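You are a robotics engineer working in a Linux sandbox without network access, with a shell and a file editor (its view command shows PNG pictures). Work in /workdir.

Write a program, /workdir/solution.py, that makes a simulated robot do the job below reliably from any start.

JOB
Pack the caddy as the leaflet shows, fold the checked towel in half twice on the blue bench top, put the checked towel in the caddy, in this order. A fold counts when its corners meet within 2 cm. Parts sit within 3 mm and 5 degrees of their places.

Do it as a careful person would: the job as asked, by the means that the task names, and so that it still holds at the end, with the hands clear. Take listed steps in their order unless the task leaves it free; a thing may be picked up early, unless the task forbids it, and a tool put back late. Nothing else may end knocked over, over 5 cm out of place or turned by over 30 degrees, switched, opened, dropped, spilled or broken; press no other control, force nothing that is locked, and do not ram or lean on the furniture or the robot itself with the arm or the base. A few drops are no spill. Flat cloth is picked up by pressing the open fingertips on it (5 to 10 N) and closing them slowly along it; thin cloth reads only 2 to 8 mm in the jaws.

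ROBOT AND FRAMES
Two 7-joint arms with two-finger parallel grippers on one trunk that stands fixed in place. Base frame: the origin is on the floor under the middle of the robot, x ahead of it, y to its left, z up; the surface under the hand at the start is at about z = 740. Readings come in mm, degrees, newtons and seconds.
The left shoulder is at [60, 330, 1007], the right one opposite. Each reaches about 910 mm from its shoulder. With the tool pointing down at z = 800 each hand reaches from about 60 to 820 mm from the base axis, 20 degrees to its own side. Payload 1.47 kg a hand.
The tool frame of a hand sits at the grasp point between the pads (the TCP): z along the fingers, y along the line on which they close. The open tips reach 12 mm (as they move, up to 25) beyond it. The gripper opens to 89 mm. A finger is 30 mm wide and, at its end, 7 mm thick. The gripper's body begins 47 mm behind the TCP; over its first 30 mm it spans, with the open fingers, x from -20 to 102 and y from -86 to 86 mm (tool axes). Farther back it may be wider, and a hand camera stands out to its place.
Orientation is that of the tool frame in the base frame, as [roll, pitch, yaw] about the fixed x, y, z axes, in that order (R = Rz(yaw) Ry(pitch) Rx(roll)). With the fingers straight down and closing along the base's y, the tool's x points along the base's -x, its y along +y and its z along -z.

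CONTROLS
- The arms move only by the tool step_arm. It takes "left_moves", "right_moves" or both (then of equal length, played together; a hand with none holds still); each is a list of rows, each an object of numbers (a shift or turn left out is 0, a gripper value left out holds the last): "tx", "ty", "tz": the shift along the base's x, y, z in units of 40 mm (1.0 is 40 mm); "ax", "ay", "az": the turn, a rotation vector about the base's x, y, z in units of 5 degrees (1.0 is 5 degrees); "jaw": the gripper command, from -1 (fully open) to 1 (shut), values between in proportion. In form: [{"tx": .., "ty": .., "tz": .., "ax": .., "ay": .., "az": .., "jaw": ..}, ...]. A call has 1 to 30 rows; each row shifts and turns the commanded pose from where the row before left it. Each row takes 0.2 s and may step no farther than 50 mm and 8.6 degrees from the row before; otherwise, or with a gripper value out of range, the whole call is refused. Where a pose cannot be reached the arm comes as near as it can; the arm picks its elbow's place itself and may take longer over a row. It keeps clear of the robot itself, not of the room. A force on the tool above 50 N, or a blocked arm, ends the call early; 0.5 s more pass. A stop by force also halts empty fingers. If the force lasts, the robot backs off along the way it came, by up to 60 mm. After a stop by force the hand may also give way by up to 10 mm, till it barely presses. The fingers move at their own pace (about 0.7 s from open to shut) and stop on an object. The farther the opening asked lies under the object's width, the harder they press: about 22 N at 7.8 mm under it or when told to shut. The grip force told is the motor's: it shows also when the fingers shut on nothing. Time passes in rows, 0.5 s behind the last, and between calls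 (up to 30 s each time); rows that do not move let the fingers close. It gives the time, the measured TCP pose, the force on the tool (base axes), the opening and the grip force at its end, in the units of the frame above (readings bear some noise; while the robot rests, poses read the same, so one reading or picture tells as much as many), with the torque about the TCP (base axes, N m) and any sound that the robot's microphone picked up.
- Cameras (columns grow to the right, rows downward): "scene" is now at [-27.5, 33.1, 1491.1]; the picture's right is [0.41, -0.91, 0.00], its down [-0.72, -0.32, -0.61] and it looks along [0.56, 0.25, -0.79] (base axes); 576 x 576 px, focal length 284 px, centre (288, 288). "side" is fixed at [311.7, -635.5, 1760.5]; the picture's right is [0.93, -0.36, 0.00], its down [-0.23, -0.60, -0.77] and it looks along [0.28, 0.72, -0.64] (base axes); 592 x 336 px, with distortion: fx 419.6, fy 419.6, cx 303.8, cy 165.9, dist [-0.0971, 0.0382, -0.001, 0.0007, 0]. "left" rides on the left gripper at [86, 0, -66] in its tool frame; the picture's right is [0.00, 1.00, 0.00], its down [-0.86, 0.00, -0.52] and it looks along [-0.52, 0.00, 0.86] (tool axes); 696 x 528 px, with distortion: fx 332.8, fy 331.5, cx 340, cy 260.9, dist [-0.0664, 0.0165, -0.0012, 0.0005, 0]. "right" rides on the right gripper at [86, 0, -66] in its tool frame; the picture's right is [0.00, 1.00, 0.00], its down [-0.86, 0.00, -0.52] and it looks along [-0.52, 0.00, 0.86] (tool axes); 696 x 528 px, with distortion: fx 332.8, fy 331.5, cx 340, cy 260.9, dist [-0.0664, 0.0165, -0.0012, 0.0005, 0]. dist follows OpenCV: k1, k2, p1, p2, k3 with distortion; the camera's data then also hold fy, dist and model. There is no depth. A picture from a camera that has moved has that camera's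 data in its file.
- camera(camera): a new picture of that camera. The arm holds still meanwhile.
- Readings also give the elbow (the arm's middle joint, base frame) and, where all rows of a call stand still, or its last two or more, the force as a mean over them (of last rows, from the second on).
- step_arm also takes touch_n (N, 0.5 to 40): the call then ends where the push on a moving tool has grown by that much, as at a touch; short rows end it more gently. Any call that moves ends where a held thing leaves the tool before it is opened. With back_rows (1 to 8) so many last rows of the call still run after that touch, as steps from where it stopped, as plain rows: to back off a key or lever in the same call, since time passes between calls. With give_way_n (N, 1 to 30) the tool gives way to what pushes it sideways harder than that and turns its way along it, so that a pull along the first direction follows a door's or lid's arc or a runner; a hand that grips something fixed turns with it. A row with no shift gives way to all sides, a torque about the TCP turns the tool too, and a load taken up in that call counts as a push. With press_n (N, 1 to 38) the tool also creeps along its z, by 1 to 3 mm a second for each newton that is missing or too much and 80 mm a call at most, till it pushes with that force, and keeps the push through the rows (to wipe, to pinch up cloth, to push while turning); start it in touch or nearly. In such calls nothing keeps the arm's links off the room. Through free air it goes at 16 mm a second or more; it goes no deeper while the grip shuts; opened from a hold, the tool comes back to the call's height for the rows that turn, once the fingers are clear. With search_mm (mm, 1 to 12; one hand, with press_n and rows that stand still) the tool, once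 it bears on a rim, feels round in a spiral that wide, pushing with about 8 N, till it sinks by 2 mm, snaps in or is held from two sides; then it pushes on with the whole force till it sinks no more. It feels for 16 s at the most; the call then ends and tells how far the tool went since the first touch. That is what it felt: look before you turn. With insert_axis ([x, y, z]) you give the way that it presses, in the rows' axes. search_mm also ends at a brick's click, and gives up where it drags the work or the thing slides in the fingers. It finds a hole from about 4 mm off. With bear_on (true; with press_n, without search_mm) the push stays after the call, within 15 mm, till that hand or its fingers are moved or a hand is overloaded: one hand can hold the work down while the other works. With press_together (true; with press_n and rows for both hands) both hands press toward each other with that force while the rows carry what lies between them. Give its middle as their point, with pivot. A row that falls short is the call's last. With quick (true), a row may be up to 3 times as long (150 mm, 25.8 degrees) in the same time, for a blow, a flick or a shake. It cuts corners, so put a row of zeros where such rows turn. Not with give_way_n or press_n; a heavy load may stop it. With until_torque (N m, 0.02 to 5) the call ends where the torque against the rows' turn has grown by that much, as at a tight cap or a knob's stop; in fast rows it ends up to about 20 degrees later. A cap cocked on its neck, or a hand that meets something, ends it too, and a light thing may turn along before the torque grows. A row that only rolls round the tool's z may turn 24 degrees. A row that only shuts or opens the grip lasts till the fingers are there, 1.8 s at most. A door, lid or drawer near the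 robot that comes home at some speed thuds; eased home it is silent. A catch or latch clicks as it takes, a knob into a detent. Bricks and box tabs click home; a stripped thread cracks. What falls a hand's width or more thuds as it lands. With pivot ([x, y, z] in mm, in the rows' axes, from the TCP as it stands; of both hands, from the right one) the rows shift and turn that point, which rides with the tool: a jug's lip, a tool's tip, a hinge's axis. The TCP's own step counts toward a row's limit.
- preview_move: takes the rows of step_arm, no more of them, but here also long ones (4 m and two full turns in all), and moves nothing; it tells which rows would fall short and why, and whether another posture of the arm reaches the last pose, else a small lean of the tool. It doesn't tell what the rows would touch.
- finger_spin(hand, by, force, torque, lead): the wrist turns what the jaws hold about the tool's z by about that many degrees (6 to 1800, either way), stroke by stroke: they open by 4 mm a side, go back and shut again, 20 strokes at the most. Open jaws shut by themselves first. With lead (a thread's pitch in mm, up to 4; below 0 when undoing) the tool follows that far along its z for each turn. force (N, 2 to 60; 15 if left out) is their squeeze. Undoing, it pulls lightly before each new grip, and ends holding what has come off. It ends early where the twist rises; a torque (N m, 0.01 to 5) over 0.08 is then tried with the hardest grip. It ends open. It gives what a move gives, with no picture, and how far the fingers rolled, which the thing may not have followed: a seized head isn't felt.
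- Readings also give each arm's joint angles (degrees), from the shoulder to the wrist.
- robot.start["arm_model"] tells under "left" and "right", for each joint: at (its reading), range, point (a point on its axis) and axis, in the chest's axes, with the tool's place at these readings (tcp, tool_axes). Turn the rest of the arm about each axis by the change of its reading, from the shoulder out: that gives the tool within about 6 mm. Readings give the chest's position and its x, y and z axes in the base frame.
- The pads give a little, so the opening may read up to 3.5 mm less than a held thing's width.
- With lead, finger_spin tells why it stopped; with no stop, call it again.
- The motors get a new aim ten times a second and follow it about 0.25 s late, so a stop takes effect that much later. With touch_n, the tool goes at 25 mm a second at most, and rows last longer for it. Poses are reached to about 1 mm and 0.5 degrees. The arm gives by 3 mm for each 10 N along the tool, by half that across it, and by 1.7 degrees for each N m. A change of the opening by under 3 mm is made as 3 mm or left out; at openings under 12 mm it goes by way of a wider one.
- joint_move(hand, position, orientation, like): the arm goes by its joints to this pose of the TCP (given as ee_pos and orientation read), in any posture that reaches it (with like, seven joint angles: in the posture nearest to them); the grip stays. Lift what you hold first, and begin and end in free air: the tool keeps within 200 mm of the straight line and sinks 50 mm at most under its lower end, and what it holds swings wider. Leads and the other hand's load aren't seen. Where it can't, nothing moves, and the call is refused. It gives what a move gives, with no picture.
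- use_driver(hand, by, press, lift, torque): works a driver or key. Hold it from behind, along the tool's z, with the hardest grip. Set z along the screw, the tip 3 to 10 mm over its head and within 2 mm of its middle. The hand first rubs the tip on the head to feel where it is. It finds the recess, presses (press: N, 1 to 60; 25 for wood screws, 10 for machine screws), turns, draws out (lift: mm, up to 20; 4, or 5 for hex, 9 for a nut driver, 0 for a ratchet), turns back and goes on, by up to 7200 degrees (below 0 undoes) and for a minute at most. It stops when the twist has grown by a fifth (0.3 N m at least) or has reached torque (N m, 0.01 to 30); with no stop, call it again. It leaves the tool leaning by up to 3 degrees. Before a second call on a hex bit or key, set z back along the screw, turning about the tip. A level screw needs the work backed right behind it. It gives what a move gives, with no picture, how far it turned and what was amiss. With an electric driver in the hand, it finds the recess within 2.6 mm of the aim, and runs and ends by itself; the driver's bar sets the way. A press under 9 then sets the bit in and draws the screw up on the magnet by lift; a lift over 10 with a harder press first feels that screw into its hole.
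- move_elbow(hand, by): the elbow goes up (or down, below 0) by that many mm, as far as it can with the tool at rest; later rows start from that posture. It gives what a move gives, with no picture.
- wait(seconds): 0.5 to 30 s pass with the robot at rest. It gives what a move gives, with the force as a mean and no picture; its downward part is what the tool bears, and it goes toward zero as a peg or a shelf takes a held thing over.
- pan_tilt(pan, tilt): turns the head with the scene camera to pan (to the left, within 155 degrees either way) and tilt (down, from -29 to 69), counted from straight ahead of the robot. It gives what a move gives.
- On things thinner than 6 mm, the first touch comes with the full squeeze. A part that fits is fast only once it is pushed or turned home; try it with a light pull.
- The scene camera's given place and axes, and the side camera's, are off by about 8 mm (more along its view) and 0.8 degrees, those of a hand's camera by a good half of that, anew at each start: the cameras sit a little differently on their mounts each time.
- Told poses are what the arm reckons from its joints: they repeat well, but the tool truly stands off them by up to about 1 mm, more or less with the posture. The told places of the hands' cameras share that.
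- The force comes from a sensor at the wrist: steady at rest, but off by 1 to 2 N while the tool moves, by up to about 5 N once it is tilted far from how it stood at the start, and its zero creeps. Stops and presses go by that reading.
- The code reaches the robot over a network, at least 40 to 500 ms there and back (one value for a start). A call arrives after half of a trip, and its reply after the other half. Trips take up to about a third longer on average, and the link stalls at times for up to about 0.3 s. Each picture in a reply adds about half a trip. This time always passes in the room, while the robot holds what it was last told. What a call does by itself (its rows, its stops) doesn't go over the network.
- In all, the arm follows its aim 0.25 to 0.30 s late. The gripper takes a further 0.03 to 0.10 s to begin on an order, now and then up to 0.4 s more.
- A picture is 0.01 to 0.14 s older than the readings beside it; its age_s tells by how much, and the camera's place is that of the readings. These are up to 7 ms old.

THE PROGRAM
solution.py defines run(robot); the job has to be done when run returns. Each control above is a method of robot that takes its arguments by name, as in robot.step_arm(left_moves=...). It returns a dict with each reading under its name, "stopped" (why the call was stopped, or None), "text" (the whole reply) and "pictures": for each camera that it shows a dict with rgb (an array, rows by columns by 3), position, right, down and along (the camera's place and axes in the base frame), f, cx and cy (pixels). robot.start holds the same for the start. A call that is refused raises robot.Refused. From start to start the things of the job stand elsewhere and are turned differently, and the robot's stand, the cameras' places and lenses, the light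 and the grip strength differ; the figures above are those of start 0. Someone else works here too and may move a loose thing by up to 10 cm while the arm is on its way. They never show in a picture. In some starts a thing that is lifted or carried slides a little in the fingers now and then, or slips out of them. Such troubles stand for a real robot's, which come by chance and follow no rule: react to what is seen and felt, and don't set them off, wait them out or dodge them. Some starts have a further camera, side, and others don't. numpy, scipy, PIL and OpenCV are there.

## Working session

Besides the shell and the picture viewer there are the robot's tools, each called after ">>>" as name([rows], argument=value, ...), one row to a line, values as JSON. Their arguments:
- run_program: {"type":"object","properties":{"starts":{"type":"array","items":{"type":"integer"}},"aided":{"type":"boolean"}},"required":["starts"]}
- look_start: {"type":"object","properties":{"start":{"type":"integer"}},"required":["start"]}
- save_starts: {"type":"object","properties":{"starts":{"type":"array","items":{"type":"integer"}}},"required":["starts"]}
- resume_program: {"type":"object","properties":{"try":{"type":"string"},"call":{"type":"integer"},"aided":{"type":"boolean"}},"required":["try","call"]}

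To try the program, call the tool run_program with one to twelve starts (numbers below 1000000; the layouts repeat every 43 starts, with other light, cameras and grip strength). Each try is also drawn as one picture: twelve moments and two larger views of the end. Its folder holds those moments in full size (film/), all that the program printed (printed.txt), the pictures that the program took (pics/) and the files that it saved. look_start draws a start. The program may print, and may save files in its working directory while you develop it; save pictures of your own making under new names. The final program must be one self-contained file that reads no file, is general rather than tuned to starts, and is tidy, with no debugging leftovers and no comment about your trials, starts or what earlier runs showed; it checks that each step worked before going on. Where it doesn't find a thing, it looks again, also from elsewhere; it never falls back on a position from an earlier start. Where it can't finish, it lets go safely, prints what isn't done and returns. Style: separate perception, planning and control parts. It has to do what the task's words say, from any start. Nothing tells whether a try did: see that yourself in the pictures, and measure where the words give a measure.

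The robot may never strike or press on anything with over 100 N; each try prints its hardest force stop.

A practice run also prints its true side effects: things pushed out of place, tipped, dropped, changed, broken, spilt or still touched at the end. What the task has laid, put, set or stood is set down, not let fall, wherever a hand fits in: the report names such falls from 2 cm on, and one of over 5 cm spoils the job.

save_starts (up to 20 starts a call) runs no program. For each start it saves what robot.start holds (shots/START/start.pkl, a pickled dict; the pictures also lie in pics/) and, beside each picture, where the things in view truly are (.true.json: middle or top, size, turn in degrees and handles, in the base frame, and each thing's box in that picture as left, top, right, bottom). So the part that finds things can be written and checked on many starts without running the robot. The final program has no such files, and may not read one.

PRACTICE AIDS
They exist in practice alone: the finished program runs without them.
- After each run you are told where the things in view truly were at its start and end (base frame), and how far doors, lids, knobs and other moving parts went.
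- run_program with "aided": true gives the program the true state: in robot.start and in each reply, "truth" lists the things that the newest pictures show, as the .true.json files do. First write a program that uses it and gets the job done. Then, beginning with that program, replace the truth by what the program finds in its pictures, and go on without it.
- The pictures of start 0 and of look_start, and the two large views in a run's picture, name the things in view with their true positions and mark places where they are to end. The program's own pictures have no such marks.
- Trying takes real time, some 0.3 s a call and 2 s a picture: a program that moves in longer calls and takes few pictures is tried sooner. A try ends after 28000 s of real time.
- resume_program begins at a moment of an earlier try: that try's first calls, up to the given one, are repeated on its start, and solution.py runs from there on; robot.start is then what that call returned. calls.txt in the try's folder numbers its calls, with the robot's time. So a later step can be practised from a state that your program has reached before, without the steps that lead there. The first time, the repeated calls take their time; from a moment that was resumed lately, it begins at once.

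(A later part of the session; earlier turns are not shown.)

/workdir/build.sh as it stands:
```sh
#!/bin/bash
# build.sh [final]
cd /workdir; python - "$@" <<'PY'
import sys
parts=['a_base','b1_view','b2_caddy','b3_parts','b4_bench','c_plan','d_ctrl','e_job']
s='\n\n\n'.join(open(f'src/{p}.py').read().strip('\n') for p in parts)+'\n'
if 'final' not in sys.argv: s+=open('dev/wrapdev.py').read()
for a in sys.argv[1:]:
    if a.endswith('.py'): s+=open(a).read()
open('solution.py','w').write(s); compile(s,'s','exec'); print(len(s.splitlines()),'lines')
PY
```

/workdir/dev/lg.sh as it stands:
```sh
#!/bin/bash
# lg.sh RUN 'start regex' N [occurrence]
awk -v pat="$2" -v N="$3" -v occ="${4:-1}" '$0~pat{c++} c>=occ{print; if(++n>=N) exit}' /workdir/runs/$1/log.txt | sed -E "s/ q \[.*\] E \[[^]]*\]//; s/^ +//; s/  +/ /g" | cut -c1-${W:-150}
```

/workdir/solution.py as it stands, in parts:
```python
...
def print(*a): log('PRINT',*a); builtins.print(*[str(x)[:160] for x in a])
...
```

```bash
cd /workdir; echo 4066; W=130 dev/lg.sh 068_start4066 '> put_in_caddy' 22 | grep -v "fit_caddy\|shows_all" | head -14; echo 4050; grep -n "transfer" runs/068_start4050/log.txt | sed -n 2p | cut -c1-170; awk '/> transfer/{c++} c==2' runs/068_start4050/log.txt | grep "  \. l" | sed -E 's/ F \[[^]]*\]//; s/ E \[[^]]*\]//; s/ +/ /g' | cut -c1-135 | head -12; echo; sed -n 26,50p runs/067_start4050/calls.txt | awk '{printf "%s:%s:%s ",$1,$2,substr($4,1,4)}'; echo;  sed -n 26,42p runs/068_start4050/calls.txt | awk '{printf "%s:%s:%s ",$1,$2,substr($4,1,4)}'; echo; grep -l "held thing left" runs/0[2-6]*/log.txt | xargs grep -h -B1 "held thing left" | grep -c "w [5-8][0-9]\.[0-9] "
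```

```text
4066
387.9 > put_in_caddy ()
392.5 . l 13 [337.7, 547.5, 267.4, 38.1, 21.2, -0.4] F [1.2, 1.3, -0.5] w 89.0 0.1 
392.5 PIC 46 put_in_caddy
392.5 > slide ([306.4, 60.0] 180)
392.5 > push ([336.3999938964844, 52.70000076293945] -90.00 80 [-30.0, 7.3] 90.00)
398.4 . l 20 [335.9, 53.7, 41.4, -90.0, -0.1, 0.3] F [0.3, 0.4, -0.6] w 80.0 0.1 
401.3 . l 13 ('touch_n', 2) [336.4, 52.7, 19.8, -89.9, -0.1, 0.5] F [0.4, 0.0, 1.0] w 80.0 0.6 stopped in row 11 (left hand): the 
407.2 . l 23 ('press_n', 5) [306.6, 59.2, 19.7, 0.1, 0.2, 0.1] F [0.6, 1.5, 7.3] w 78.1 3.0 
408.3 . l 2 [305.2, 60.7, 65.4, 0.1, -0.0, 0.2] F [0.3, 0.3, -0.8] w 80.0 0.1 stopped in row 2 (left hand): the held thing left th
409.2 . l 1 [306.1, 58.7, 70.2, 0.2, -0.0, 0.2] F [0.1, 0.5, -0.8] w 80.0 0.1 
409.2 > measure_towel ([306.4, 60.0] 180.00 4.00)
411.4 . l 7 [221.0, 65.2, 310.8, -3.6, 21.3, 0.0] F [1.2, 1.0, -0.6] w 89.0 0.1 
411.4 PIC 47 slide
411.4 measure_towel Cloth(F(308.6,57.7,180.0),[182.0, 140.0])
4050
59:  64.5 PIC 10 transfer
 68.8 . l 14 [743.9, 199.5, 160.2, -10.7, 14.8, 0.2] w 52.5 0.1 q [7, 34, 6, 69, -4, 62, 2] 
 70.2 . l 1 [740.9, 201.6, 152.3, -11.1, 15.2, -0.3] w 52.5 0.0 q [6, 33, 6, 72, -4, 59, 1] 
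 74.3 . l 17 ('touch_n', 6) [740.7, 201.3, 69.6, -10.8, 14.9, -0.1] w 52.2 0.0 q [7, 36, 6, 81, -4, 48, 2] 
 76.6 . l 8 [740.8, 201.3, 69.8, -10.8, 14.9, -0.1] w 34.0 26.6 q [7, 36, 6, 81, -4, 48, 2] 
 78.3 . l 5 [740.6, 201.1, 141.7, -10.8, 14.7, 0.1] w 34.0 26.4 q [7, 34, 6, 73, -4, 58, 2] 
 83.7 . l 20 [641.6, 719.7, 135.3, 43.9, 14.9, 0.0] w 34.0 26.6 q [-24, 36, -13, 71, 6, 59, 7] 
 85.2 . l 1 [638.9, 718.7, 124.4, 43.8, 15.0, 0.0] w 34.0 26.2 q [-24, 36, -13, 74, 6, 57, 7] 
 88.1 . l 19 ('touch_n', 3) [639.2, 719.0, 99.0, 43.8, 15.0, 0.0] w 34.0 26.7 q [-24, 37, -13, 76, 6, 53, 7] stopped in row 11 (left ha
 106.8 . l 3 ('press_n', 10) ('search_mm', 6) ('insert_axis', [0, 0, -1]) [640.7, 718.0, 77.9, 48.7, 14.0, 0.9] w 34.0 26.0 q [-22, 40,
 107.9 . l 2 [640.5, 718.1, 77.8, 48.6, 14.0, 0.6] w 34.0 25.7 q [-22, 39, -15, 76, 6, 53, 13] 
 109.9 . l 3 [640.3, 718.1, 78.0, 48.6, 14.1, 0.7] w 42.9 0.0 q [-22, 39, -15, 76, 6, 53, 13] 
 111.8 . l 5 [642.3, 713.6, 168.7, 48.2, 13.4, 0.4] w 42.9 0.1 q [-23, 38, -15, 63, 6, 68, 13] 

26:57.5:came 27:58.8:step 28:62.0:step 29:64.6:step 30:66.1:step 31:67.5:step 32:67.7:came 33:72.5:step 34:72.7:came 35:74.7:step 36:78.6:step 37:81.3:step 38:83.0:step 39:83.2:came 40:88.4:step 41:88.6:came 42:90.5:step 43:93.3:step 44:112.0:step 45:113.1:step 46:115.0:step 47:117.5:step 48:119.8:step 49:120.7:step 50:122.2:step 
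26:56.0:came 27:57.3:step 28:61.7:step 29:63.2:step 30:64.5:step 31:64.7:came 32:68.8:step 33:69.0:came 34:70.2:step 35:74.3:step 36:76.6:step 37:78.3:step 38:78.5:came 39:83.7:step 40:83.9:came 41:85.2:step 42:88.1:step 
4
```

```bash
cd /workdir; ./build.sh final; awk 'length>120' solution.py | wc -l; grep -nE "truth|open\(|pickle|log\(|aided" solution.py; python -c "import solution; print('imports')"; diff dev/solution_067.py solution.py; cp solution.py dev/solution_069.py; python -c "print([s%43 for s in (5012,5040,5101,5177,5233,5310,5389,5444,5521,5608,5676,5750)])"
```

```text
2071 lines
0
368:        levels = np.log(self.rgb * self.gains + 15).astype(np.float32)
imports
1403a1404,1409
>     def lift_off(self, hand, rise, step):
>         """Raises the fingertips from what they press on. The robot may take that for a slip and stop on the way."""
>         above = shifted(self.pose(hand), z=rise)
>         if self.play(self.rows({hand: [above]}, step, 8)) or not self.is_at(hand, above):
>             self.move(hand, above, step=step)
> 
1759c1765
<         hands.move("left", shifted(hands.pose("left"), z=45), step=10)
---
>         hands.lift_off("left", 45, step=10)
1985c1991
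<         hands.move("left", shifted(hands.pose("left"), z=50))
---
>         hands.lift_off("left", 50, step=40)
[24, 9, 27, 17, 30, 21, 14, 26, 17, 18, 0, 31]
```

>>> run_program(starts=[5012,5040,5101,5177,5233,5310,5389,5444,5521,5608,5676,5750], aided=false)

```text
start 5012: the program ran to its end; ended at 666 s after 309 calls; force stops 0; side effects: none; picture: runs/069_start5012/film.png
truly, at the start (base frame, mm): wooden caddy middle [387.0, 586.0, 861.0], turned -106.0 degrees; oil bottle middle [744.0, -13.0, 890.0], turned 66.0 degrees; tape roll middle [687.0, 62.0, 844.0], turned -34.0 degrees; round capacitor middle [573.0, 227.0, 869.0], turned -159.0 degrees; pocket torch middle [516.0, 358.0, 890.0], turned -11.0 degrees; grease tin middle [688.0, 334.0, 858.0], turned -13.0 degrees; solder tube middle [363.0, -54.0, 872.0], turned 119.0 degrees; copper wire reel middle [536.0, 55.0, 860.0], turned 53.0 degrees; fuse tube middle [522.0, -56.0, 862.0], turned 87.0 degrees; checked towel middle [361.0, 145.0, 836.0], its own corners [[221.0, -33.0, 836.0], [500.0, -32.0, 836.0], [494.0, 322.0, 836.0], [224.0, 324.0, 836.0]], 99% lying open; blue bench top top [585.0, 345.0, 835.0], turned -90.0 degrees; caddy top [331.0, 602.0, 843.0], turned -106.0 degrees; caddy leaflet middle [716.0, 648.0, 968.0], turned -96.0 degrees
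truly, at the end (base frame, mm): wooden caddy middle [381.0, 580.0, 861.0], turned -107.0 degrees; oil bottle middle [529.0, 633.0, 898.0], turned -111.0 degrees; tape roll middle [510.0, 572.0, 874.0], turned 59.0 degrees; round capacitor middle [492.0, 512.0, 877.0], turned -5.0 degrees; pocket torch middle [474.0, 453.0, 898.0], turned 8.0 degrees; grease tin middle [472.0, 651.0, 866.0], turned -66.0 degrees; solder tube middle [452.0, 590.0, 880.0], turned 153.0 degrees; copper wire reel middle [433.0, 531.0, 868.0], turned -159.0 degrees; fuse tube middle [416.0, 471.0, 870.0], turned 145.0 degrees; checked towel middle [321.0, 594.0, 846.0], its own corners [[240.0, 525.0, 849.0], [239.0, 525.0, 847.0], [239.0, 524.0, 846.0], [240.0, 523.0, 844.0]], 27% lying open; blue bench top top [585.0, 345.0, 835.0], turned -90.0 degrees; caddy top [326.0, 597.0, 843.0], turned -107.0 degrees; open fan base middle [540.0, -540.0, 775.0], turned -90.0 degrees; run capacitor middle [481.0, -328.0, 749.0], turned -82.0 degrees
Packing the tape roll: stopped in row 16 (left hand): the held thing left the tool; the commanded pose is now the measured one.
Packing the oil bottle: stopped in row 4 (left hand): the held thing left the tool; the commanded pose is now the measured one.
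Packing the oil bottle: stopped in row 7 (left hand): the held thing left the tool; the commanded pose is now the measured one.
The job is done.

start 5040: the program ran to its end; ended at 453 s after 198 calls; force stops 0; side effects: none; picture: runs/069_start5040/film.png
truly, at the start (base frame, mm): wooden caddy middle [385.0, 573.0, 861.0], turned -76.0 degrees; oil bottle middle [514.0, -97.0, 890.0], turned 84.0 degrees; tape roll middle [552.0, 75.0, 844.0], turned -167.0 degrees; round capacitor middle [381.0, -92.0, 869.0], turned -41.0 degrees; pocket torch middle [573.0, 358.0, 890.0], turned -84.0 degrees; grease tin middle [642.0, 216.0, 858.0], turned 81.0 degrees; solder tube middle [534.0, -34.0, 872.0], turned -38.0 degrees; copper wire reel middle [682.0, 45.0, 860.0], turned 162.0 degrees; fuse tube middle [574.0, 247.0, 862.0], turned 38.0 degrees; checked towel middle [345.0, 118.0, 836.0], its own corners [[203.0, -59.0, 836.0], [482.0, -60.0, 836.0], [479.0, 294.0, 836.0], [210.0, 298.0, 836.0]], 99% lying open; blue bench top top [585.0, 345.0, 835.0], turned -90.0 degrees; caddy top [328.0, 559.0, 843.0], turned -76.0 degrees; caddy leaflet middle [768.0, 519.0, 968.0], turned -102.0 degrees
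truly, at the end (base frame, mm): wooden caddy middle [383.0, 571.0, 861.0], turned -76.0 degrees; oil bottle middle [483.0, 692.0, 898.0], turned -150.0 degrees; tape roll middle [498.0, 629.0, 874.0], turned -106.0 degrees; round capacitor middle [513.0, 569.0, 877.0], turned 82.0 degrees; pocket torch middle [528.0, 509.0, 898.0], turned -115.0 degrees; grease tin middle [424.0, 677.0, 866.0], turned 86.0 degrees; solder tube middle [438.0, 615.0, 880.0], turned 6.0 degrees; copper wire reel middle [453.0, 556.0, 868.0], turned 116.0 degrees; fuse tube middle [468.0, 494.0, 870.0], turned 101.0 degrees; checked towel middle [323.0, 554.0, 846.0], its own corners [[285.0, 455.0, 849.0], [284.0, 454.0, 847.0], [291.0, 450.0, 846.0], [292.0, 450.0, 844.0]], 27% lying open; blue bench top top [585.0, 345.0, 835.0], turned -90.0 degrees; caddy top [326.0, 557.0, 843.0], turned -76.0 degrees; open fan base middle [540.0, -540.0, 775.0], turned -90.0 degrees; run capacitor middle [481.0, -328.0, 749.0], turned -82.0 degrees
Giving up: the folded towel measures [198. 166.] mm instead of [180. 139.].
Not done: putting the towel in the caddy.

start 5101: the program ran to its end; ended at 464 s after 195 calls; force stops 0; side effects: none; picture: runs/069_start5101/film.png
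truly, at the start (base frame, mm): wooden caddy middle [424.0, 685.0, 861.0], turned -11.0 degrees; oil bottle middle [506.0, 409.0, 890.0], turned -121.0 degrees; tape roll middle [627.0, 110.0, 844.0], turned 109.0 degrees; round capacitor middle [587.0, 221.0, 869.0], turned -65.0 degrees; pocket torch middle [685.0, 410.0, 890.0], turned -149.0 degrees; grease tin middle [680.0, 315.0, 858.0], turned -172.0 degrees; solder tube middle [552.0, -51.0, 872.0], turned -166.0 degrees; copper wire reel middle [670.0, 218.0, 860.0], turned 103.0 degrees; fuse tube middle [663.0, -116.0, 862.0], turned -113.0 degrees; checked towel middle [390.0, 164.0, 836.0], its own corners [[268.0, -27.0, 836.0], [545.0, 2.0, 836.0], [504.0, 354.0, 836.0], [236.0, 328.0, 836.0]], 100% lying open; blue bench top top [635.0, 395.0, 835.0], turned -90.0 degrees; caddy top [413.0, 628.0, 843.0], turned -11.0 degrees
truly, at the end (base frame, mm): wooden caddy middle [424.0, 685.0, 861.0], turned -11.0 degrees; oil bottle middle [356.0, 826.0, 898.0], turned -102.0 degrees; tape roll middle [418.0, 814.0, 874.0], turned -176.0 degrees; round capacitor middle [478.0, 802.0, 877.0], turned -25.0 degrees; pocket torch middle [539.0, 792.0, 898.0], turned -142.0 degrees; grease tin middle [342.0, 766.0, 866.0], turned -114.0 degrees; solder tube middle [406.0, 754.0, 880.0], turned -57.0 degrees; copper wire reel middle [468.0, 743.0, 868.0], turned 108.0 degrees; fuse tube middle [528.0, 731.0, 870.0], turned -35.0 degrees; checked towel middle [419.0, 625.0, 846.0], its own corners [[493.0, 548.0, 849.0], [495.0, 546.0, 847.0], [496.0, 551.0, 845.0], [497.0, 552.0, 844.0]], 27% lying open; blue bench top top [635.0, 395.0, 835.0], turned -90.0 degrees; caddy top [413.0, 628.0, 843.0], turned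 -11.0 degrees; caddy leaflet middle [703.0, 708.0, 968.0], turned -91.0 degrees
The job is done.

start 5177: the program ran to its end; ended at 567 s after 237 calls; force stops 0; side effects: none; picture: runs/069_start5177/film.png
truly, at the start (base frame, mm): wooden caddy middle [370.0, 560.0, 861.0], turned 16.0 degrees; oil bottle middle [622.0, 352.0, 890.0], turned 14.0 degrees; tape roll middle [608.0, 28.0, 844.0], turned -90.0 degrees; round capacitor middle [535.0, 133.0, 869.0], turned -137.0 degrees; pocket torch middle [553.0, 298.0, 890.0], turned 143.0 degrees; grease tin middle [712.0, 338.0, 858.0], turned 139.0 degrees; solder tube middle [720.0, -76.0, 872.0], turned 107.0 degrees; copper wire reel middle [732.0, 139.0, 860.0], turned -22.0 degrees; fuse tube middle [483.0, -126.0, 862.0], turned 178.0 degrees; checked towel middle [332.0, 116.0, 836.0], its own corners [[186.0, -58.0, 836.0], [465.0, -66.0, 836.0], [470.0, 289.0, 836.0], [201.0, 299.0, 836.0]], 100% lying open; blue bench top top [585.0, 345.0, 835.0], turned -90.0 degrees; caddy top [386.0, 504.0, 843.0], turned 16.0 degrees
truly, at the end (base frame, mm): wooden caddy middle [373.0, 553.0, 861.0], turned 16.0 degrees; oil bottle middle [248.0, 649.0, 898.0], turned 172.0 degrees; tape roll middle [310.0, 667.0, 874.0], turned -7.0 degrees; round capacitor middle [370.0, 682.0, 877.0], turned 40.0 degrees; pocket torch middle [430.0, 700.0, 898.0], turned -168.0 degrees; grease tin middle [264.0, 590.0, 866.0], turned -175.0 degrees; solder tube middle [326.0, 607.0, 880.0], turned -129.0 degrees; copper wire reel middle [386.0, 625.0, 868.0], turned 15.0 degrees; fuse tube middle [446.0, 642.0, 870.0], turned -80.0 degrees; checked towel middle [385.0, 500.0,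 846.0], its own corners [[285.0, 531.0, 848.0], [283.0, 532.0, 847.0], [283.0, 534.0, 845.0], [282.0, 532.0, 844.0]], 27% lying open; blue bench top top [585.0, 345.0, 835.0], turned -90.0 degrees; caddy top [389.0, 497.0, 843.0], turned 16.0 degrees; open fan base middle [540.0, -540.0, 775.0], turned -90.0 degrees; run capacitor middle [480.0, -328.0, 749.0], turned -82.0 degrees
Packing the solder tube: stopped in row 7 (left hand): the held thing left the tool; the commanded pose is now the measured one.
The job is done.

start 5233: the program ran to its end; ended at 419 s after 193 calls; force stops 0; side effects: none; picture: runs/069_start5233/film.png
truly, at the start (base frame, mm): wooden caddy middle [424.0, 663.0, 861.0], turned 2.0 degrees; oil bottle middle [706.0, 112.0, 890.0], turned -11.0 degrees; tape roll middle [684.0, 471.0, 844.0], turned 127.0 degrees; round capacitor middle [624.0, 96.0, 869.0], turned 35.0 degrees; pocket torch middle [544.0, 238.0, 890.0], turned -89.0 degrees; grease tin middle [547.0, 428.0, 858.0], turned -175.0 degrees; solder tube middle [634.0, 273.0, 872.0], turned -32.0 degrees; copper wire reel middle [786.0, 274.0, 860.0], turned -16.0 degrees; fuse tube middle [529.0, 17.0, 862.0], turned 143.0 degrees; checked towel middle [338.0, 266.0, 836.0], its own corners [[190.0, 94.0, 836.0], [469.0, 83.0, 836.0], [478.0, 437.0, 836.0], [209.0, 450.0, 836.0]], 100% lying open; blue bench top top [585.0, 495.0, 835.0], turned -90.0 degrees; caddy top [426.0, 605.0, 843.0], turned 2.0 degrees; run capacitor middle [481.0, -178.0, 749.0], turned -82.0 degrees
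truly, at the end (base frame, mm): wooden caddy middle [424.0, 660.0, 861.0], turned 3.0 degrees; oil bottle middle [325.0, 783.0, 898.0], turned 68.0 degrees; tape roll middle [389.0, 784.0, 874.0], turned -122.0 degrees; round capacitor middle [451.0, 788.0, 877.0], turned -152.0 degrees; pocket torch middle [512.0, 790.0, 898.0], turned -33.0 degrees; grease tin middle [327.0, 720.0, 866.0], turned -119.0 degrees; solder tube middle [391.0, 724.0, 880.0], turned 54.0 degrees; copper wire reel middle [452.0, 727.0, 868.0], turned -6.0 degrees; fuse tube middle [514.0, 729.0, 870.0], turned -131.0 degrees; checked towel middle [420.0, 606.0, 846.0], its own corners [[333.0, 662.0, 849.0], [332.0, 663.0, 847.0], [326.0, 661.0, 846.0], [325.0, 660.0, 844.0]], 27% lying open; blue bench top top [585.0, 495.0, 835.0], turned -90.0 degrees; caddy top [426.0, 602.0, 843.0], turned 3.0 degrees; open fan base middle [540.0, -390.0, 775.0], turned -90.0 degrees
The job is done.

start 5310: the program ran to its end; ended at 451 s after 191 calls; force stops 0; side effects: none; picture: runs/069_start5310/film.png
truly, at the start (base frame, mm): wooden caddy middle [434.0, 689.0, 861.0], turned -105.0 degrees; oil bottle middle [806.0, -62.0, 890.0], turned -26.0 degrees; tape roll middle [689.0, 272.0, 844.0], turned -159.0 degrees; round capacitor middle [560.0, -44.0, 869.0], turned -129.0 degrees; pocket torch middle [551.0, 407.0, 890.0], turned 58.0 degrees; grease tin middle [596.0, 126.0, 858.0], turned 54.0 degrees; solder tube middle [460.0, -69.0, 872.0], turned 23.0 degrees; copper wire reel middle [650.0, 381.0, 860.0], turned 79.0 degrees; fuse tube middle [387.0, -6.0, 862.0], turned 178.0 degrees; checked towel middle [411.0, 195.0, 836.0], its own corners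 [[271.0, 17.0, 836.0], [550.0, 18.0, 836.0], [544.0, 372.0, 836.0], [274.0, 374.0, 836.0]], 99% lying open; blue bench top top [635.0, 395.0, 835.0], turned -90.0 degrees; caddy top [378.0, 705.0, 843.0], turned -105.0 degrees
truly, at the end (base frame, mm): wooden caddy middle [434.0, 689.0, 861.0], turned -105.0 degrees; oil bottle middle [581.0, 747.0, 898.0], turned 41.0 degrees; tape roll middle [563.0, 685.0, 874.0], turned -119.0 degrees; round capacitor middle [547.0, 626.0, 877.0], turned -51.0 degrees; pocket torch middle [531.0, 566.0, 898.0], turned 75.0 degrees; grease tin middle [521.0, 764.0, 866.0], turned 38.0 degrees; solder tube middle [505.0, 700.0, 880.0], turned 148.0 degrees; copper wire reel middle [488.0, 641.0, 868.0], turned -140.0 degrees; fuse tube middle [473.0, 582.0, 870.0], turned -115.0 degrees; checked towel middle [376.0, 701.0, 846.0], its own corners [[294.0, 634.0, 848.0], [291.0, 633.0, 847.0], [296.0, 631.0, 846.0], [296.0, 631.0, 844.0]], 27% lying open; blue bench top top [635.0, 395.0, 835.0], turned -90.0 degrees; caddy top [378.0, 705.0, 843.0], turned -105.0 degrees; dustpan middle [10.0, 710.0, 832.0], turned 90.0 degrees; open fan base middle [590.0, -490.0, 775.0], turned -90.0 degrees
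The job is done.

start 5389: the program ran to its end; ended at 450 s after 191 calls; force stops 0; side effects: none; picture: runs/069_start5389/film.png
truly, at the start (base frame, mm): wooden caddy middle [440.0, 640.0, 861.0], turned -108.0 degrees; oil bottle middle [406.0, -31.0, 890.0], turned -171.0 degrees; tape roll middle [703.0, 340.0, 844.0], turned 109.0 degrees; round capacitor middle [598.0, -7.0, 869.0], turned 70.0 degrees; pocket torch middle [586.0, 257.0, 890.0], turned -67.0 degrees; grease tin middle [698.0, 164.0, 858.0], turned 37.0 degrees; solder tube middle [658.0, 6.0, 872.0], turned -10.0 degrees; copper wire reel middle [604.0, 122.0, 860.0], turned 139.0 degrees; fuse tube middle [693.0, -64.0, 862.0], turned -13.0 degrees; checked towel middle [400.0, 236.0, 836.0], its own corners [[233.0, 82.0, 836.0], [508.0, 39.0, 836.0], [559.0, 390.0, 836.0], [293.0, 434.0, 836.0]], 100% lying open; blue bench top top [635.0, 395.0, 835.0], turned -90.0 degrees; caddy top [384.0, 658.0, 843.0], turned -108.0 degrees; open fan base middle [590.0, -490.0, 775.0], turned -90.0 degrees; run capacitor middle [530.0, -278.0, 749.0], turned -82.0 degrees; speed switch middle [610.0, -283.0, 750.0], turned -96.0 degrees; cross screw middle [535.0, -683.0, 760.0], turned 90.0 degrees
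truly, at the end (base frame, mm): wooden caddy middle [440.0, 640.0, 861.0], turned -108.0 degrees; oil bottle middle [589.0, 690.0, 898.0], turned -90.0 degrees; tape roll middle [568.0, 630.0, 874.0], turned -161.0 degrees; round capacitor middle [550.0, 570.0, 877.0], turned 139.0 degrees; pocket torch middle [531.0, 512.0, 898.0], turned -38.0 degrees; grease tin middle [529.0, 709.0, 866.0], turned 11.0 degrees; solder tube middle [510.0, 648.0, 880.0], turned 24.0 degrees; copper wire reel middle [492.0, 589.0, 868.0], turned -79.0 degrees; fuse tube middle [473.0, 531.0, 870.0], turned 47.0 degrees; checked towel middle [382.0, 650.0, 846.0], its own corners [[298.0, 586.0, 849.0], [295.0, 587.0, 847.0], [296.0, 586.0, 845.0], [298.0, 583.0, 844.0]], 27% lying open; blue bench top top [635.0, 395.0, 835.0], turned -90.0 degrees; caddy top [384.0, 658.0, 843.0], turned -108.0 degrees; open fan base middle [590.0, -490.0, 775.0], turned -90.0 degrees
The job is done.

start 5444: the program ran to its end; ended at 532 s after 221 calls; force stops 0; side effects: none; picture: runs/069_start5444/film.png
truly, at the start (base frame, mm): wooden caddy middle [456.0, 590.0, 861.0], turned -98.0 degrees; oil bottle middle [766.0, 364.0, 890.0], turned -19.0 degrees; tape roll middle [731.0, 264.0, 844.0], turned -66.0 degrees; round capacitor middle [474.0, -65.0, 869.0], turned 176.0 degrees; pocket torch middle [583.0, 328.0, 890.0], turned -7.0 degrees; grease tin middle [699.0, 389.0, 858.0], turned -90.0 degrees; solder tube middle [625.0, 61.0, 872.0], turned -33.0 degrees; copper wire reel middle [580.0, 400.0, 860.0], turned 87.0 degrees; fuse tube middle [620.0, 171.0, 862.0], turned 58.0 degrees; checked towel middle [411.0, 195.0, 836.0], its own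 corners [[271.0, 17.0, 836.0], [550.0, 18.0, 836.0], [544.0, 372.0, 836.0], [274.0, 374.0, 836.0]], 99% lying open; blue bench top top [635.0, 395.0, 835.0], turned -90.0 degrees; caddy top [399.0, 599.0, 843.0], turned -98.0 degrees
truly, at the end (base frame, mm): wooden caddy middle [456.0, 590.0, 861.0], turned -98.0 degrees; oil bottle middle [594.0, 665.0, 898.0], turned 20.0 degrees; tape roll middle [585.0, 602.0, 874.0], turned -53.0 degrees; round capacitor middle [577.0, 540.0, 877.0], turned -99.0 degrees; pocket torch middle [568.0, 479.0, 898.0], turned 9.0 degrees; grease tin middle [533.0, 674.0, 866.0], turned -130.0 degrees; solder tube middle [524.0, 610.0, 880.0], turned -17.0 degrees; copper wire reel middle [516.0, 550.0, 868.0], turned -35.0 degrees; fuse tube middle [508.0, 488.0, 870.0], turned 103.0 degrees; checked towel middle [393.0, 597.0, 846.0], its own corners [[325.0, 519.0, 849.0], [324.0, 520.0, 847.0], [326.0, 509.0, 846.0], [327.0, 511.0, 844.0]], 27% lying open; blue bench top top [635.0, 395.0, 835.0], turned -90.0 degrees; caddy top [399.0, 598.0, 843.0], turned -98.0 degrees; open fan base middle [590.0, -490.0, 775.0], turned -90.0 degrees
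The towel was not pinched evenly with both hands; trying again.
The job is done.

start 5521: the program ran to its end; ended at 433 s after 190 calls; force stops 0; side effects: none; picture: runs/069_start5521/film.png
truly, at the start (base frame, mm): wooden caddy middle [370.0, 560.0, 861.0], turned 16.0 degrees; oil bottle middle [622.0, 352.0, 890.0], turned 14.0 degrees; tape roll middle [608.0, 28.0, 844.0], turned -90.0 degrees; round capacitor middle [535.0, 133.0, 869.0], turned -137.0 degrees; pocket torch middle [553.0, 298.0, 890.0], turned 143.0 degrees; grease tin middle [712.0, 338.0, 858.0], turned 139.0 degrees; solder tube middle [720.0, -76.0, 872.0], turned 107.0 degrees; copper wire reel middle [732.0, 139.0, 860.0], turned -22.0 degrees; fuse tube middle [483.0, -126.0, 862.0], turned 178.0 degrees; checked towel middle [332.0, 116.0, 836.0], its own corners [[186.0, -58.0, 836.0], [465.0, -66.0, 836.0], [470.0, 289.0, 836.0], [201.0, 299.0, 836.0]], 100% lying open; blue bench top top [585.0, 345.0, 835.0], turned -90.0 degrees; caddy top [386.0, 504.0, 843.0], turned 16.0 degrees; caddy leaflet middle [692.0, 621.0, 968.0], turned -99.0 degrees
truly, at the end (base frame, mm): wooden caddy middle [370.0, 560.0, 861.0], turned 16.0 degrees; oil bottle middle [246.0, 656.0, 898.0], turned 173.0 degrees; tape roll middle [307.0, 672.0, 874.0], turned -5.0 degrees; round capacitor middle [367.0, 689.0, 877.0], turned 38.0 degrees; pocket torch middle [426.0, 707.0, 898.0], turned -168.0 degrees; grease tin middle [263.0, 597.0, 866.0], turned -159.0 degrees; solder tube middle [324.0, 613.0, 880.0], turned -144.0 degrees; copper wire reel middle [383.0, 631.0, 868.0], turned 19.0 degrees; fuse tube middle [443.0, 648.0, 870.0], turned -52.0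 degrees; checked towel middle [383.0, 509.0, 846.0], its own corners [[283.0, 537.0, 849.0], [283.0, 538.0, 847.0], [276.0, 535.0, 846.0], [277.0, 535.0, 844.0]], 27% lying open; blue bench top top [585.0, 345.0, 835.0], turned -90.0 degrees; caddy top [386.0, 504.0, 843.0], turned 16.0 degrees; open fan base middle [540.0, -540.0, 775.0], turned -90.0 degrees; run capacitor middle [480.0, -328.0, 749.0], turned -82.0 degrees
The job is done.

start 5608: the program ran to its end; ended at 446 s after 192 calls; force stops 0; side effects: none; picture: runs/069_start5608/film.png
truly, at the start (base frame, mm): wooden caddy middle [343.0, 681.0, 861.0], turned 8.0 degrees; oil bottle middle [757.0, 406.0, 890.0], turned -26.0 degrees; tape roll middle [662.0, 218.0, 844.0], turned -93.0 degrees; round capacitor middle [634.0, 54.0, 869.0], turned -108.0 degrees; pocket torch middle [756.0, 475.0, 890.0], turned 48.0 degrees; grease tin middle [575.0, 444.0, 858.0], turned 21.0 degrees; solder tube middle [724.0, 162.0, 872.0], turned -112.0 degrees; copper wire reel middle [489.0, 26.0, 860.0], turned 6.0 degrees; fuse tube middle [554.0, 246.0, 862.0], turned 130.0 degrees; checked towel middle [336.0, 270.0, 836.0], its own corners [[197.0, 91.0, 836.0], [476.0, 94.0, 836.0], [467.0, 448.0, 836.0], [198.0, 448.0, 836.0]], 99% lying open; blue bench top top [585.0, 495.0, 835.0], turned -90.0 degrees; caddy top [351.0, 623.0, 843.0], turned 8.0 degrees; run capacitor middle [481.0, -178.0, 749.0], turned -82.0 degrees
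truly, at the end (base frame, mm): wooden caddy middle [342.0, 678.0, 861.0], turned 8.0 degrees; oil bottle middle [232.0, 791.0, 898.0], turned 8.0 degrees; tape roll middle [295.0, 800.0, 874.0], turned -39.0 degrees; round capacitor middle [357.0, 808.0, 877.0], turned -34.0 degrees; pocket torch middle [419.0, 815.0, 898.0], turned 65.0 degrees; grease tin middle [240.0, 731.0, 866.0], turned 85.0 degrees; solder tube middle [303.0, 738.0, 880.0], turned -29.0 degrees; copper wire reel middle [364.0, 747.0, 868.0], turned 56.0 degrees; fuse tube middle [426.0, 755.0, 870.0], turned -160.0 degrees; checked towel middle [343.0, 626.0, 846.0], its own corners [[247.0, 669.0, 848.0], [247.0, 671.0, 846.0], [244.0, 667.0, 846.0], [245.0, 666.0, 844.0]], 27% lying open; blue bench top top [585.0, 495.0, 835.0], turned -90.0 degrees; caddy top [349.0, 621.0, 843.0], turned 8.0 degrees; open fan base middle [540.0, -390.0, 775.0], turned -90.0 degrees
The job is done.

start 5676: the program ran to its end; ended at 417 s after 197 calls; force stops 0; side effects: none; picture: runs/069_start5676/film.png
truly, at the start (base frame, mm): wooden caddy middle [438.0, 597.0, 861.0], turned -180.0 degrees; oil bottle middle [617.0, 11.0, 890.0], turned -10.0 degrees; tape roll middle [710.0, 315.0, 844.0], turned -61.0 degrees; round capacitor middle [709.0, 209.0, 869.0], turned -133.0 degrees; pocket torch middle [694.0, 542.0, 890.0], turned -88.0 degrees; grease tin middle [648.0, 407.0, 858.0], turned 0.0 degrees; solder tube middle [659.0, -52.0, 872.0], turned 126.0 degrees; copper wire reel middle [522.0, 13.0, 860.0], turned -94.0 degrees; fuse tube middle [788.0, 86.0, 862.0], turned 18.0 degrees; checked towel middle [461.0, 245.0, 836.0], its own corners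 [[321.0, 67.0, 836.0], [600.0, 68.0, 836.0], [594.0, 422.0, 836.0], [324.0, 424.0, 836.0]], 99% lying open; blue bench top top [685.0, 445.0, 835.0], turned -90.0 degrees; caddy top [438.0, 655.0, 843.0], turned -180.0 degrees
truly, at the end (base frame, mm): wooden caddy middle [438.0, 594.0, 861.0], turned 180.0 degrees; oil bottle middle [532.0, 468.0, 898.0], turned 30.0 degrees; tape roll middle [467.0, 467.0, 874.0], turned -42.0 degrees; round capacitor middle [406.0, 468.0, 877.0], turned -90.0 degrees; pocket torch middle [343.0, 469.0, 898.0], turned -80.0 degrees; grease tin middle [531.0, 529.0, 866.0], turned -125.0 degrees; solder tube middle [467.0, 529.0, 880.0], turned 155.0 degrees; copper wire reel middle [405.0, 530.0, 868.0], turned -142.0 degrees; fuse tube middle [344.0, 531.0, 870.0], turned 0.0 degrees; checked towel middle [432.0, 653.0, 846.0], its own corners [[346.0, 713.0, 849.0], [344.0, 715.0, 847.0], [344.0, 715.0, 846.0], [344.0, 714.0, 844.0]], 26% lying open; blue bench top top [685.0, 445.0, 835.0], turned -90.0 degrees; caddy top [438.0, 652.0, 843.0], turned 180.0 degrees
The job is done.

start 5750: the program ran to its end; ended at 494 s after 199 calls; force stops 0; side effects: none; picture: runs/069_start5750/film.png
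truly, at the start (base frame, mm): wooden caddy middle [477.0, 626.0, 861.0], turned -169.0 degrees; oil bottle middle [629.0, -99.0, 890.0], turned 72.0 degrees; tape roll middle [630.0, 109.0, 844.0], turned -89.0 degrees; round capacitor middle [792.0, 205.0, 869.0], turned -20.0 degrees; pocket torch middle [601.0, 386.0, 890.0], turned 90.0 degrees; grease tin middle [687.0, 359.0, 858.0], turned 103.0 degrees; solder tube middle [700.0, 156.0, 872.0], turned 108.0 degrees; copper wire reel middle [594.0, 283.0, 860.0], turned -52.0 degrees; fuse tube middle [756.0, 296.0, 862.0], turned 9.0 degrees; checked towel middle [403.0, 225.0, 836.0], its own corners [[254.0, 54.0, 836.0], [533.0, 41.0, 836.0], [544.0, 395.0, 836.0], [275.0, 410.0, 836.0]], 100% lying open; blue bench top top [635.0, 395.0, 835.0], turned -90.0 degrees; caddy top [466.0, 683.0, 843.0], turned -169.0 degrees
truly, at the end (base frame, mm): wooden caddy middle [475.0, 624.0, 861.0], turned -170.0 degrees; oil bottle middle [589.0, 517.0, 898.0], turned 131.0 degrees; tape roll middle [527.0, 505.0, 874.0], turned -47.0 degrees; round capacitor middle [465.0, 495.0, 877.0], turned 141.0 degrees; pocket torch middle [405.0, 484.0, 898.0], turned 108.0 degrees; grease tin middle [578.0, 575.0, 866.0], turned 66.0 degrees; solder tube middle [515.0, 565.0, 880.0], turned 140.0 degrees; copper wire reel middle [454.0, 554.0, 868.0], turned -118.0 degrees; fuse tube middle [394.0, 544.0, 870.0], turned -16.0 degrees; checked towel middle [459.0, 684.0, 846.0], its own corners [[362.0, 724.0, 848.0], [361.0, 728.0, 846.0], [359.0, 725.0, 846.0], [359.0, 725.0, 844.0]], 27% lying open; blue bench top top [635.0, 395.0, 835.0], turned -90.0 degrees; caddy top [465.0, 681.0, 843.0], turned -170.0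 degrees
The job is done.
```

```bash
cd /workdir; ls runs | tail -20; ls runs/069_start5040 runs/069_start5040/pics | head -120; cat runs/069_start5040/printed.txt
```

```text
067_start4070
067_start4073
067_start4075
067_start4079
067_start4081
067_start4082
068_start4050
068_start4066
069_start5012
069_start5040
069_start5101
069_start5177
069_start5233
069_start5310
069_start5389
069_start5444
069_start5521
069_start5608
069_start5676
069_start5750
runs/069_start5040:
calls.txt
film
film.png
pics
printed.txt
solution.py

runs/069_start5040/pics:
000_left.json
000_left.png
000_right.json
000_right.png
000_scene.json
000_scene.png
000_side.json
000_side.png
008_left.json
008_left.png
010_left.json
010_left.png
013_left.json
013_left.png
015_left.json
015_left.png
018_left.json
018_left.png
020_left.json
020_left.png
023_left.json
023_left.png
026_left.json
026_left.png
032_left.json
032_left.png
035_left.json
035_left.png
042_left.json
042_left.png
045_left.json
045_left.png
051_left.json
051_left.png
056_left.json
056_left.png
062_left.json
062_left.png
065_left.json
065_left.png
071_left.json
071_left.png
073_left.json
073_left.png
079_left.json
079_left.png
082_left.json
082_left.png
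088_left.json
088_left.png
091_left.json
091_left.png
099_left.json
099_left.png
102_left.json
102_left.png
107_left.json
107_left.png
110_left.json
110_left.png
115_left.json
115_left.png
118_left.json
118_left.png
123_left.json
123_left.png
126_left.json
126_left.png
131_left.json
131_left.png
134_left.json
134_left.png
139_left.json
139_left.png
141_left.json
141_left.png
150_left.json
150_left.png
152_left.json
152_left.png
158_left.json
158_left.png
160_left.json
160_left.png
166_left.json
166_left.png
168_left.json
168_left.png
170_left.json
170_left.png
172_left.json
172_left.png
181_left.json
181_left.png
182_right.json
182_right.png
190_left.json
190_left.png
202_left.json
202_left.png
204_left.json
204_left.png
211_left.json
211_left.png
217_left.json
217_left.png
231_left.json
231_left.png
Giving up: the folded towel measures [198. 166.] mm instead of [180. 139.].
Not done: putting the towel in the caddy.
```

```bash
cd /workdir; grep -n "def check_in_tray" -A70 solution.py; diff solution.py dev/solution_069.py && echo same
```

```text
2042:    def check_in_tray(self):
2043-        caddy = self.scene.caddy
2044-        packet = self.measure(caddy.to_base(TRAY_MIDDLE), caddy.yaw, FLOOR_Z + 5)
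2045-        if np.any(np.abs(caddy.to_local(packet.corners) - TRAY_MIDDLE) > np.add(TRAY_HALF, 6)):
2046-            raise Trouble("the towel is not wholly in the tray")
2047-        self.check_fold(packet.size, self.flat_size[::-1] / 2, (20, 22))
2048-
2049-
2050-def run(robot):
2051-    hands = Hands(robot)
2052-    lookout = Lookout(hands)
2053-    to_do = ["the first fold", "the second fold", "putting the towel in the caddy"]
2054-    try:
2055-        start = {hand: hands.pose(hand) for hand in SIDE}
2056-        hands.move_both({hand: [pose_of(*pose[:2], max(pose[2], 310), *pose[3:])] for hand, pose in start.items()})
2057-        hands.move("right", pose_of(*RIGHT_REST[:3], start["right"][3]), RIGHT_REST)
2058-        lookout.survey()
2059-        Packer(hands, lookout).pack_all()
2060-        folder = Folder(hands, lookout)
2061-        lookout.scene.towel = None
2062-        for step in (folder.fold_once, folder.fold_again, folder.put_in_caddy):
2063-            step()
2064-            to_do.pop(0)
2065-    except (Trouble, ValueError, IndexError) as trouble:
2066-        print(f"Giving up: {trouble}.")
2067-        for hand in SIDE:
2068-            with suppress(Trouble):
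2069-                hands.put_down(hand)
2070-    to_do[:0] = [f"packing the {kind.name}" for kind in KINDS if kind not in lookout.scene.packed]
2071-    print("Not done: " + ", ".join(to_do) + "." if to_do else "The job is done.")
same
```

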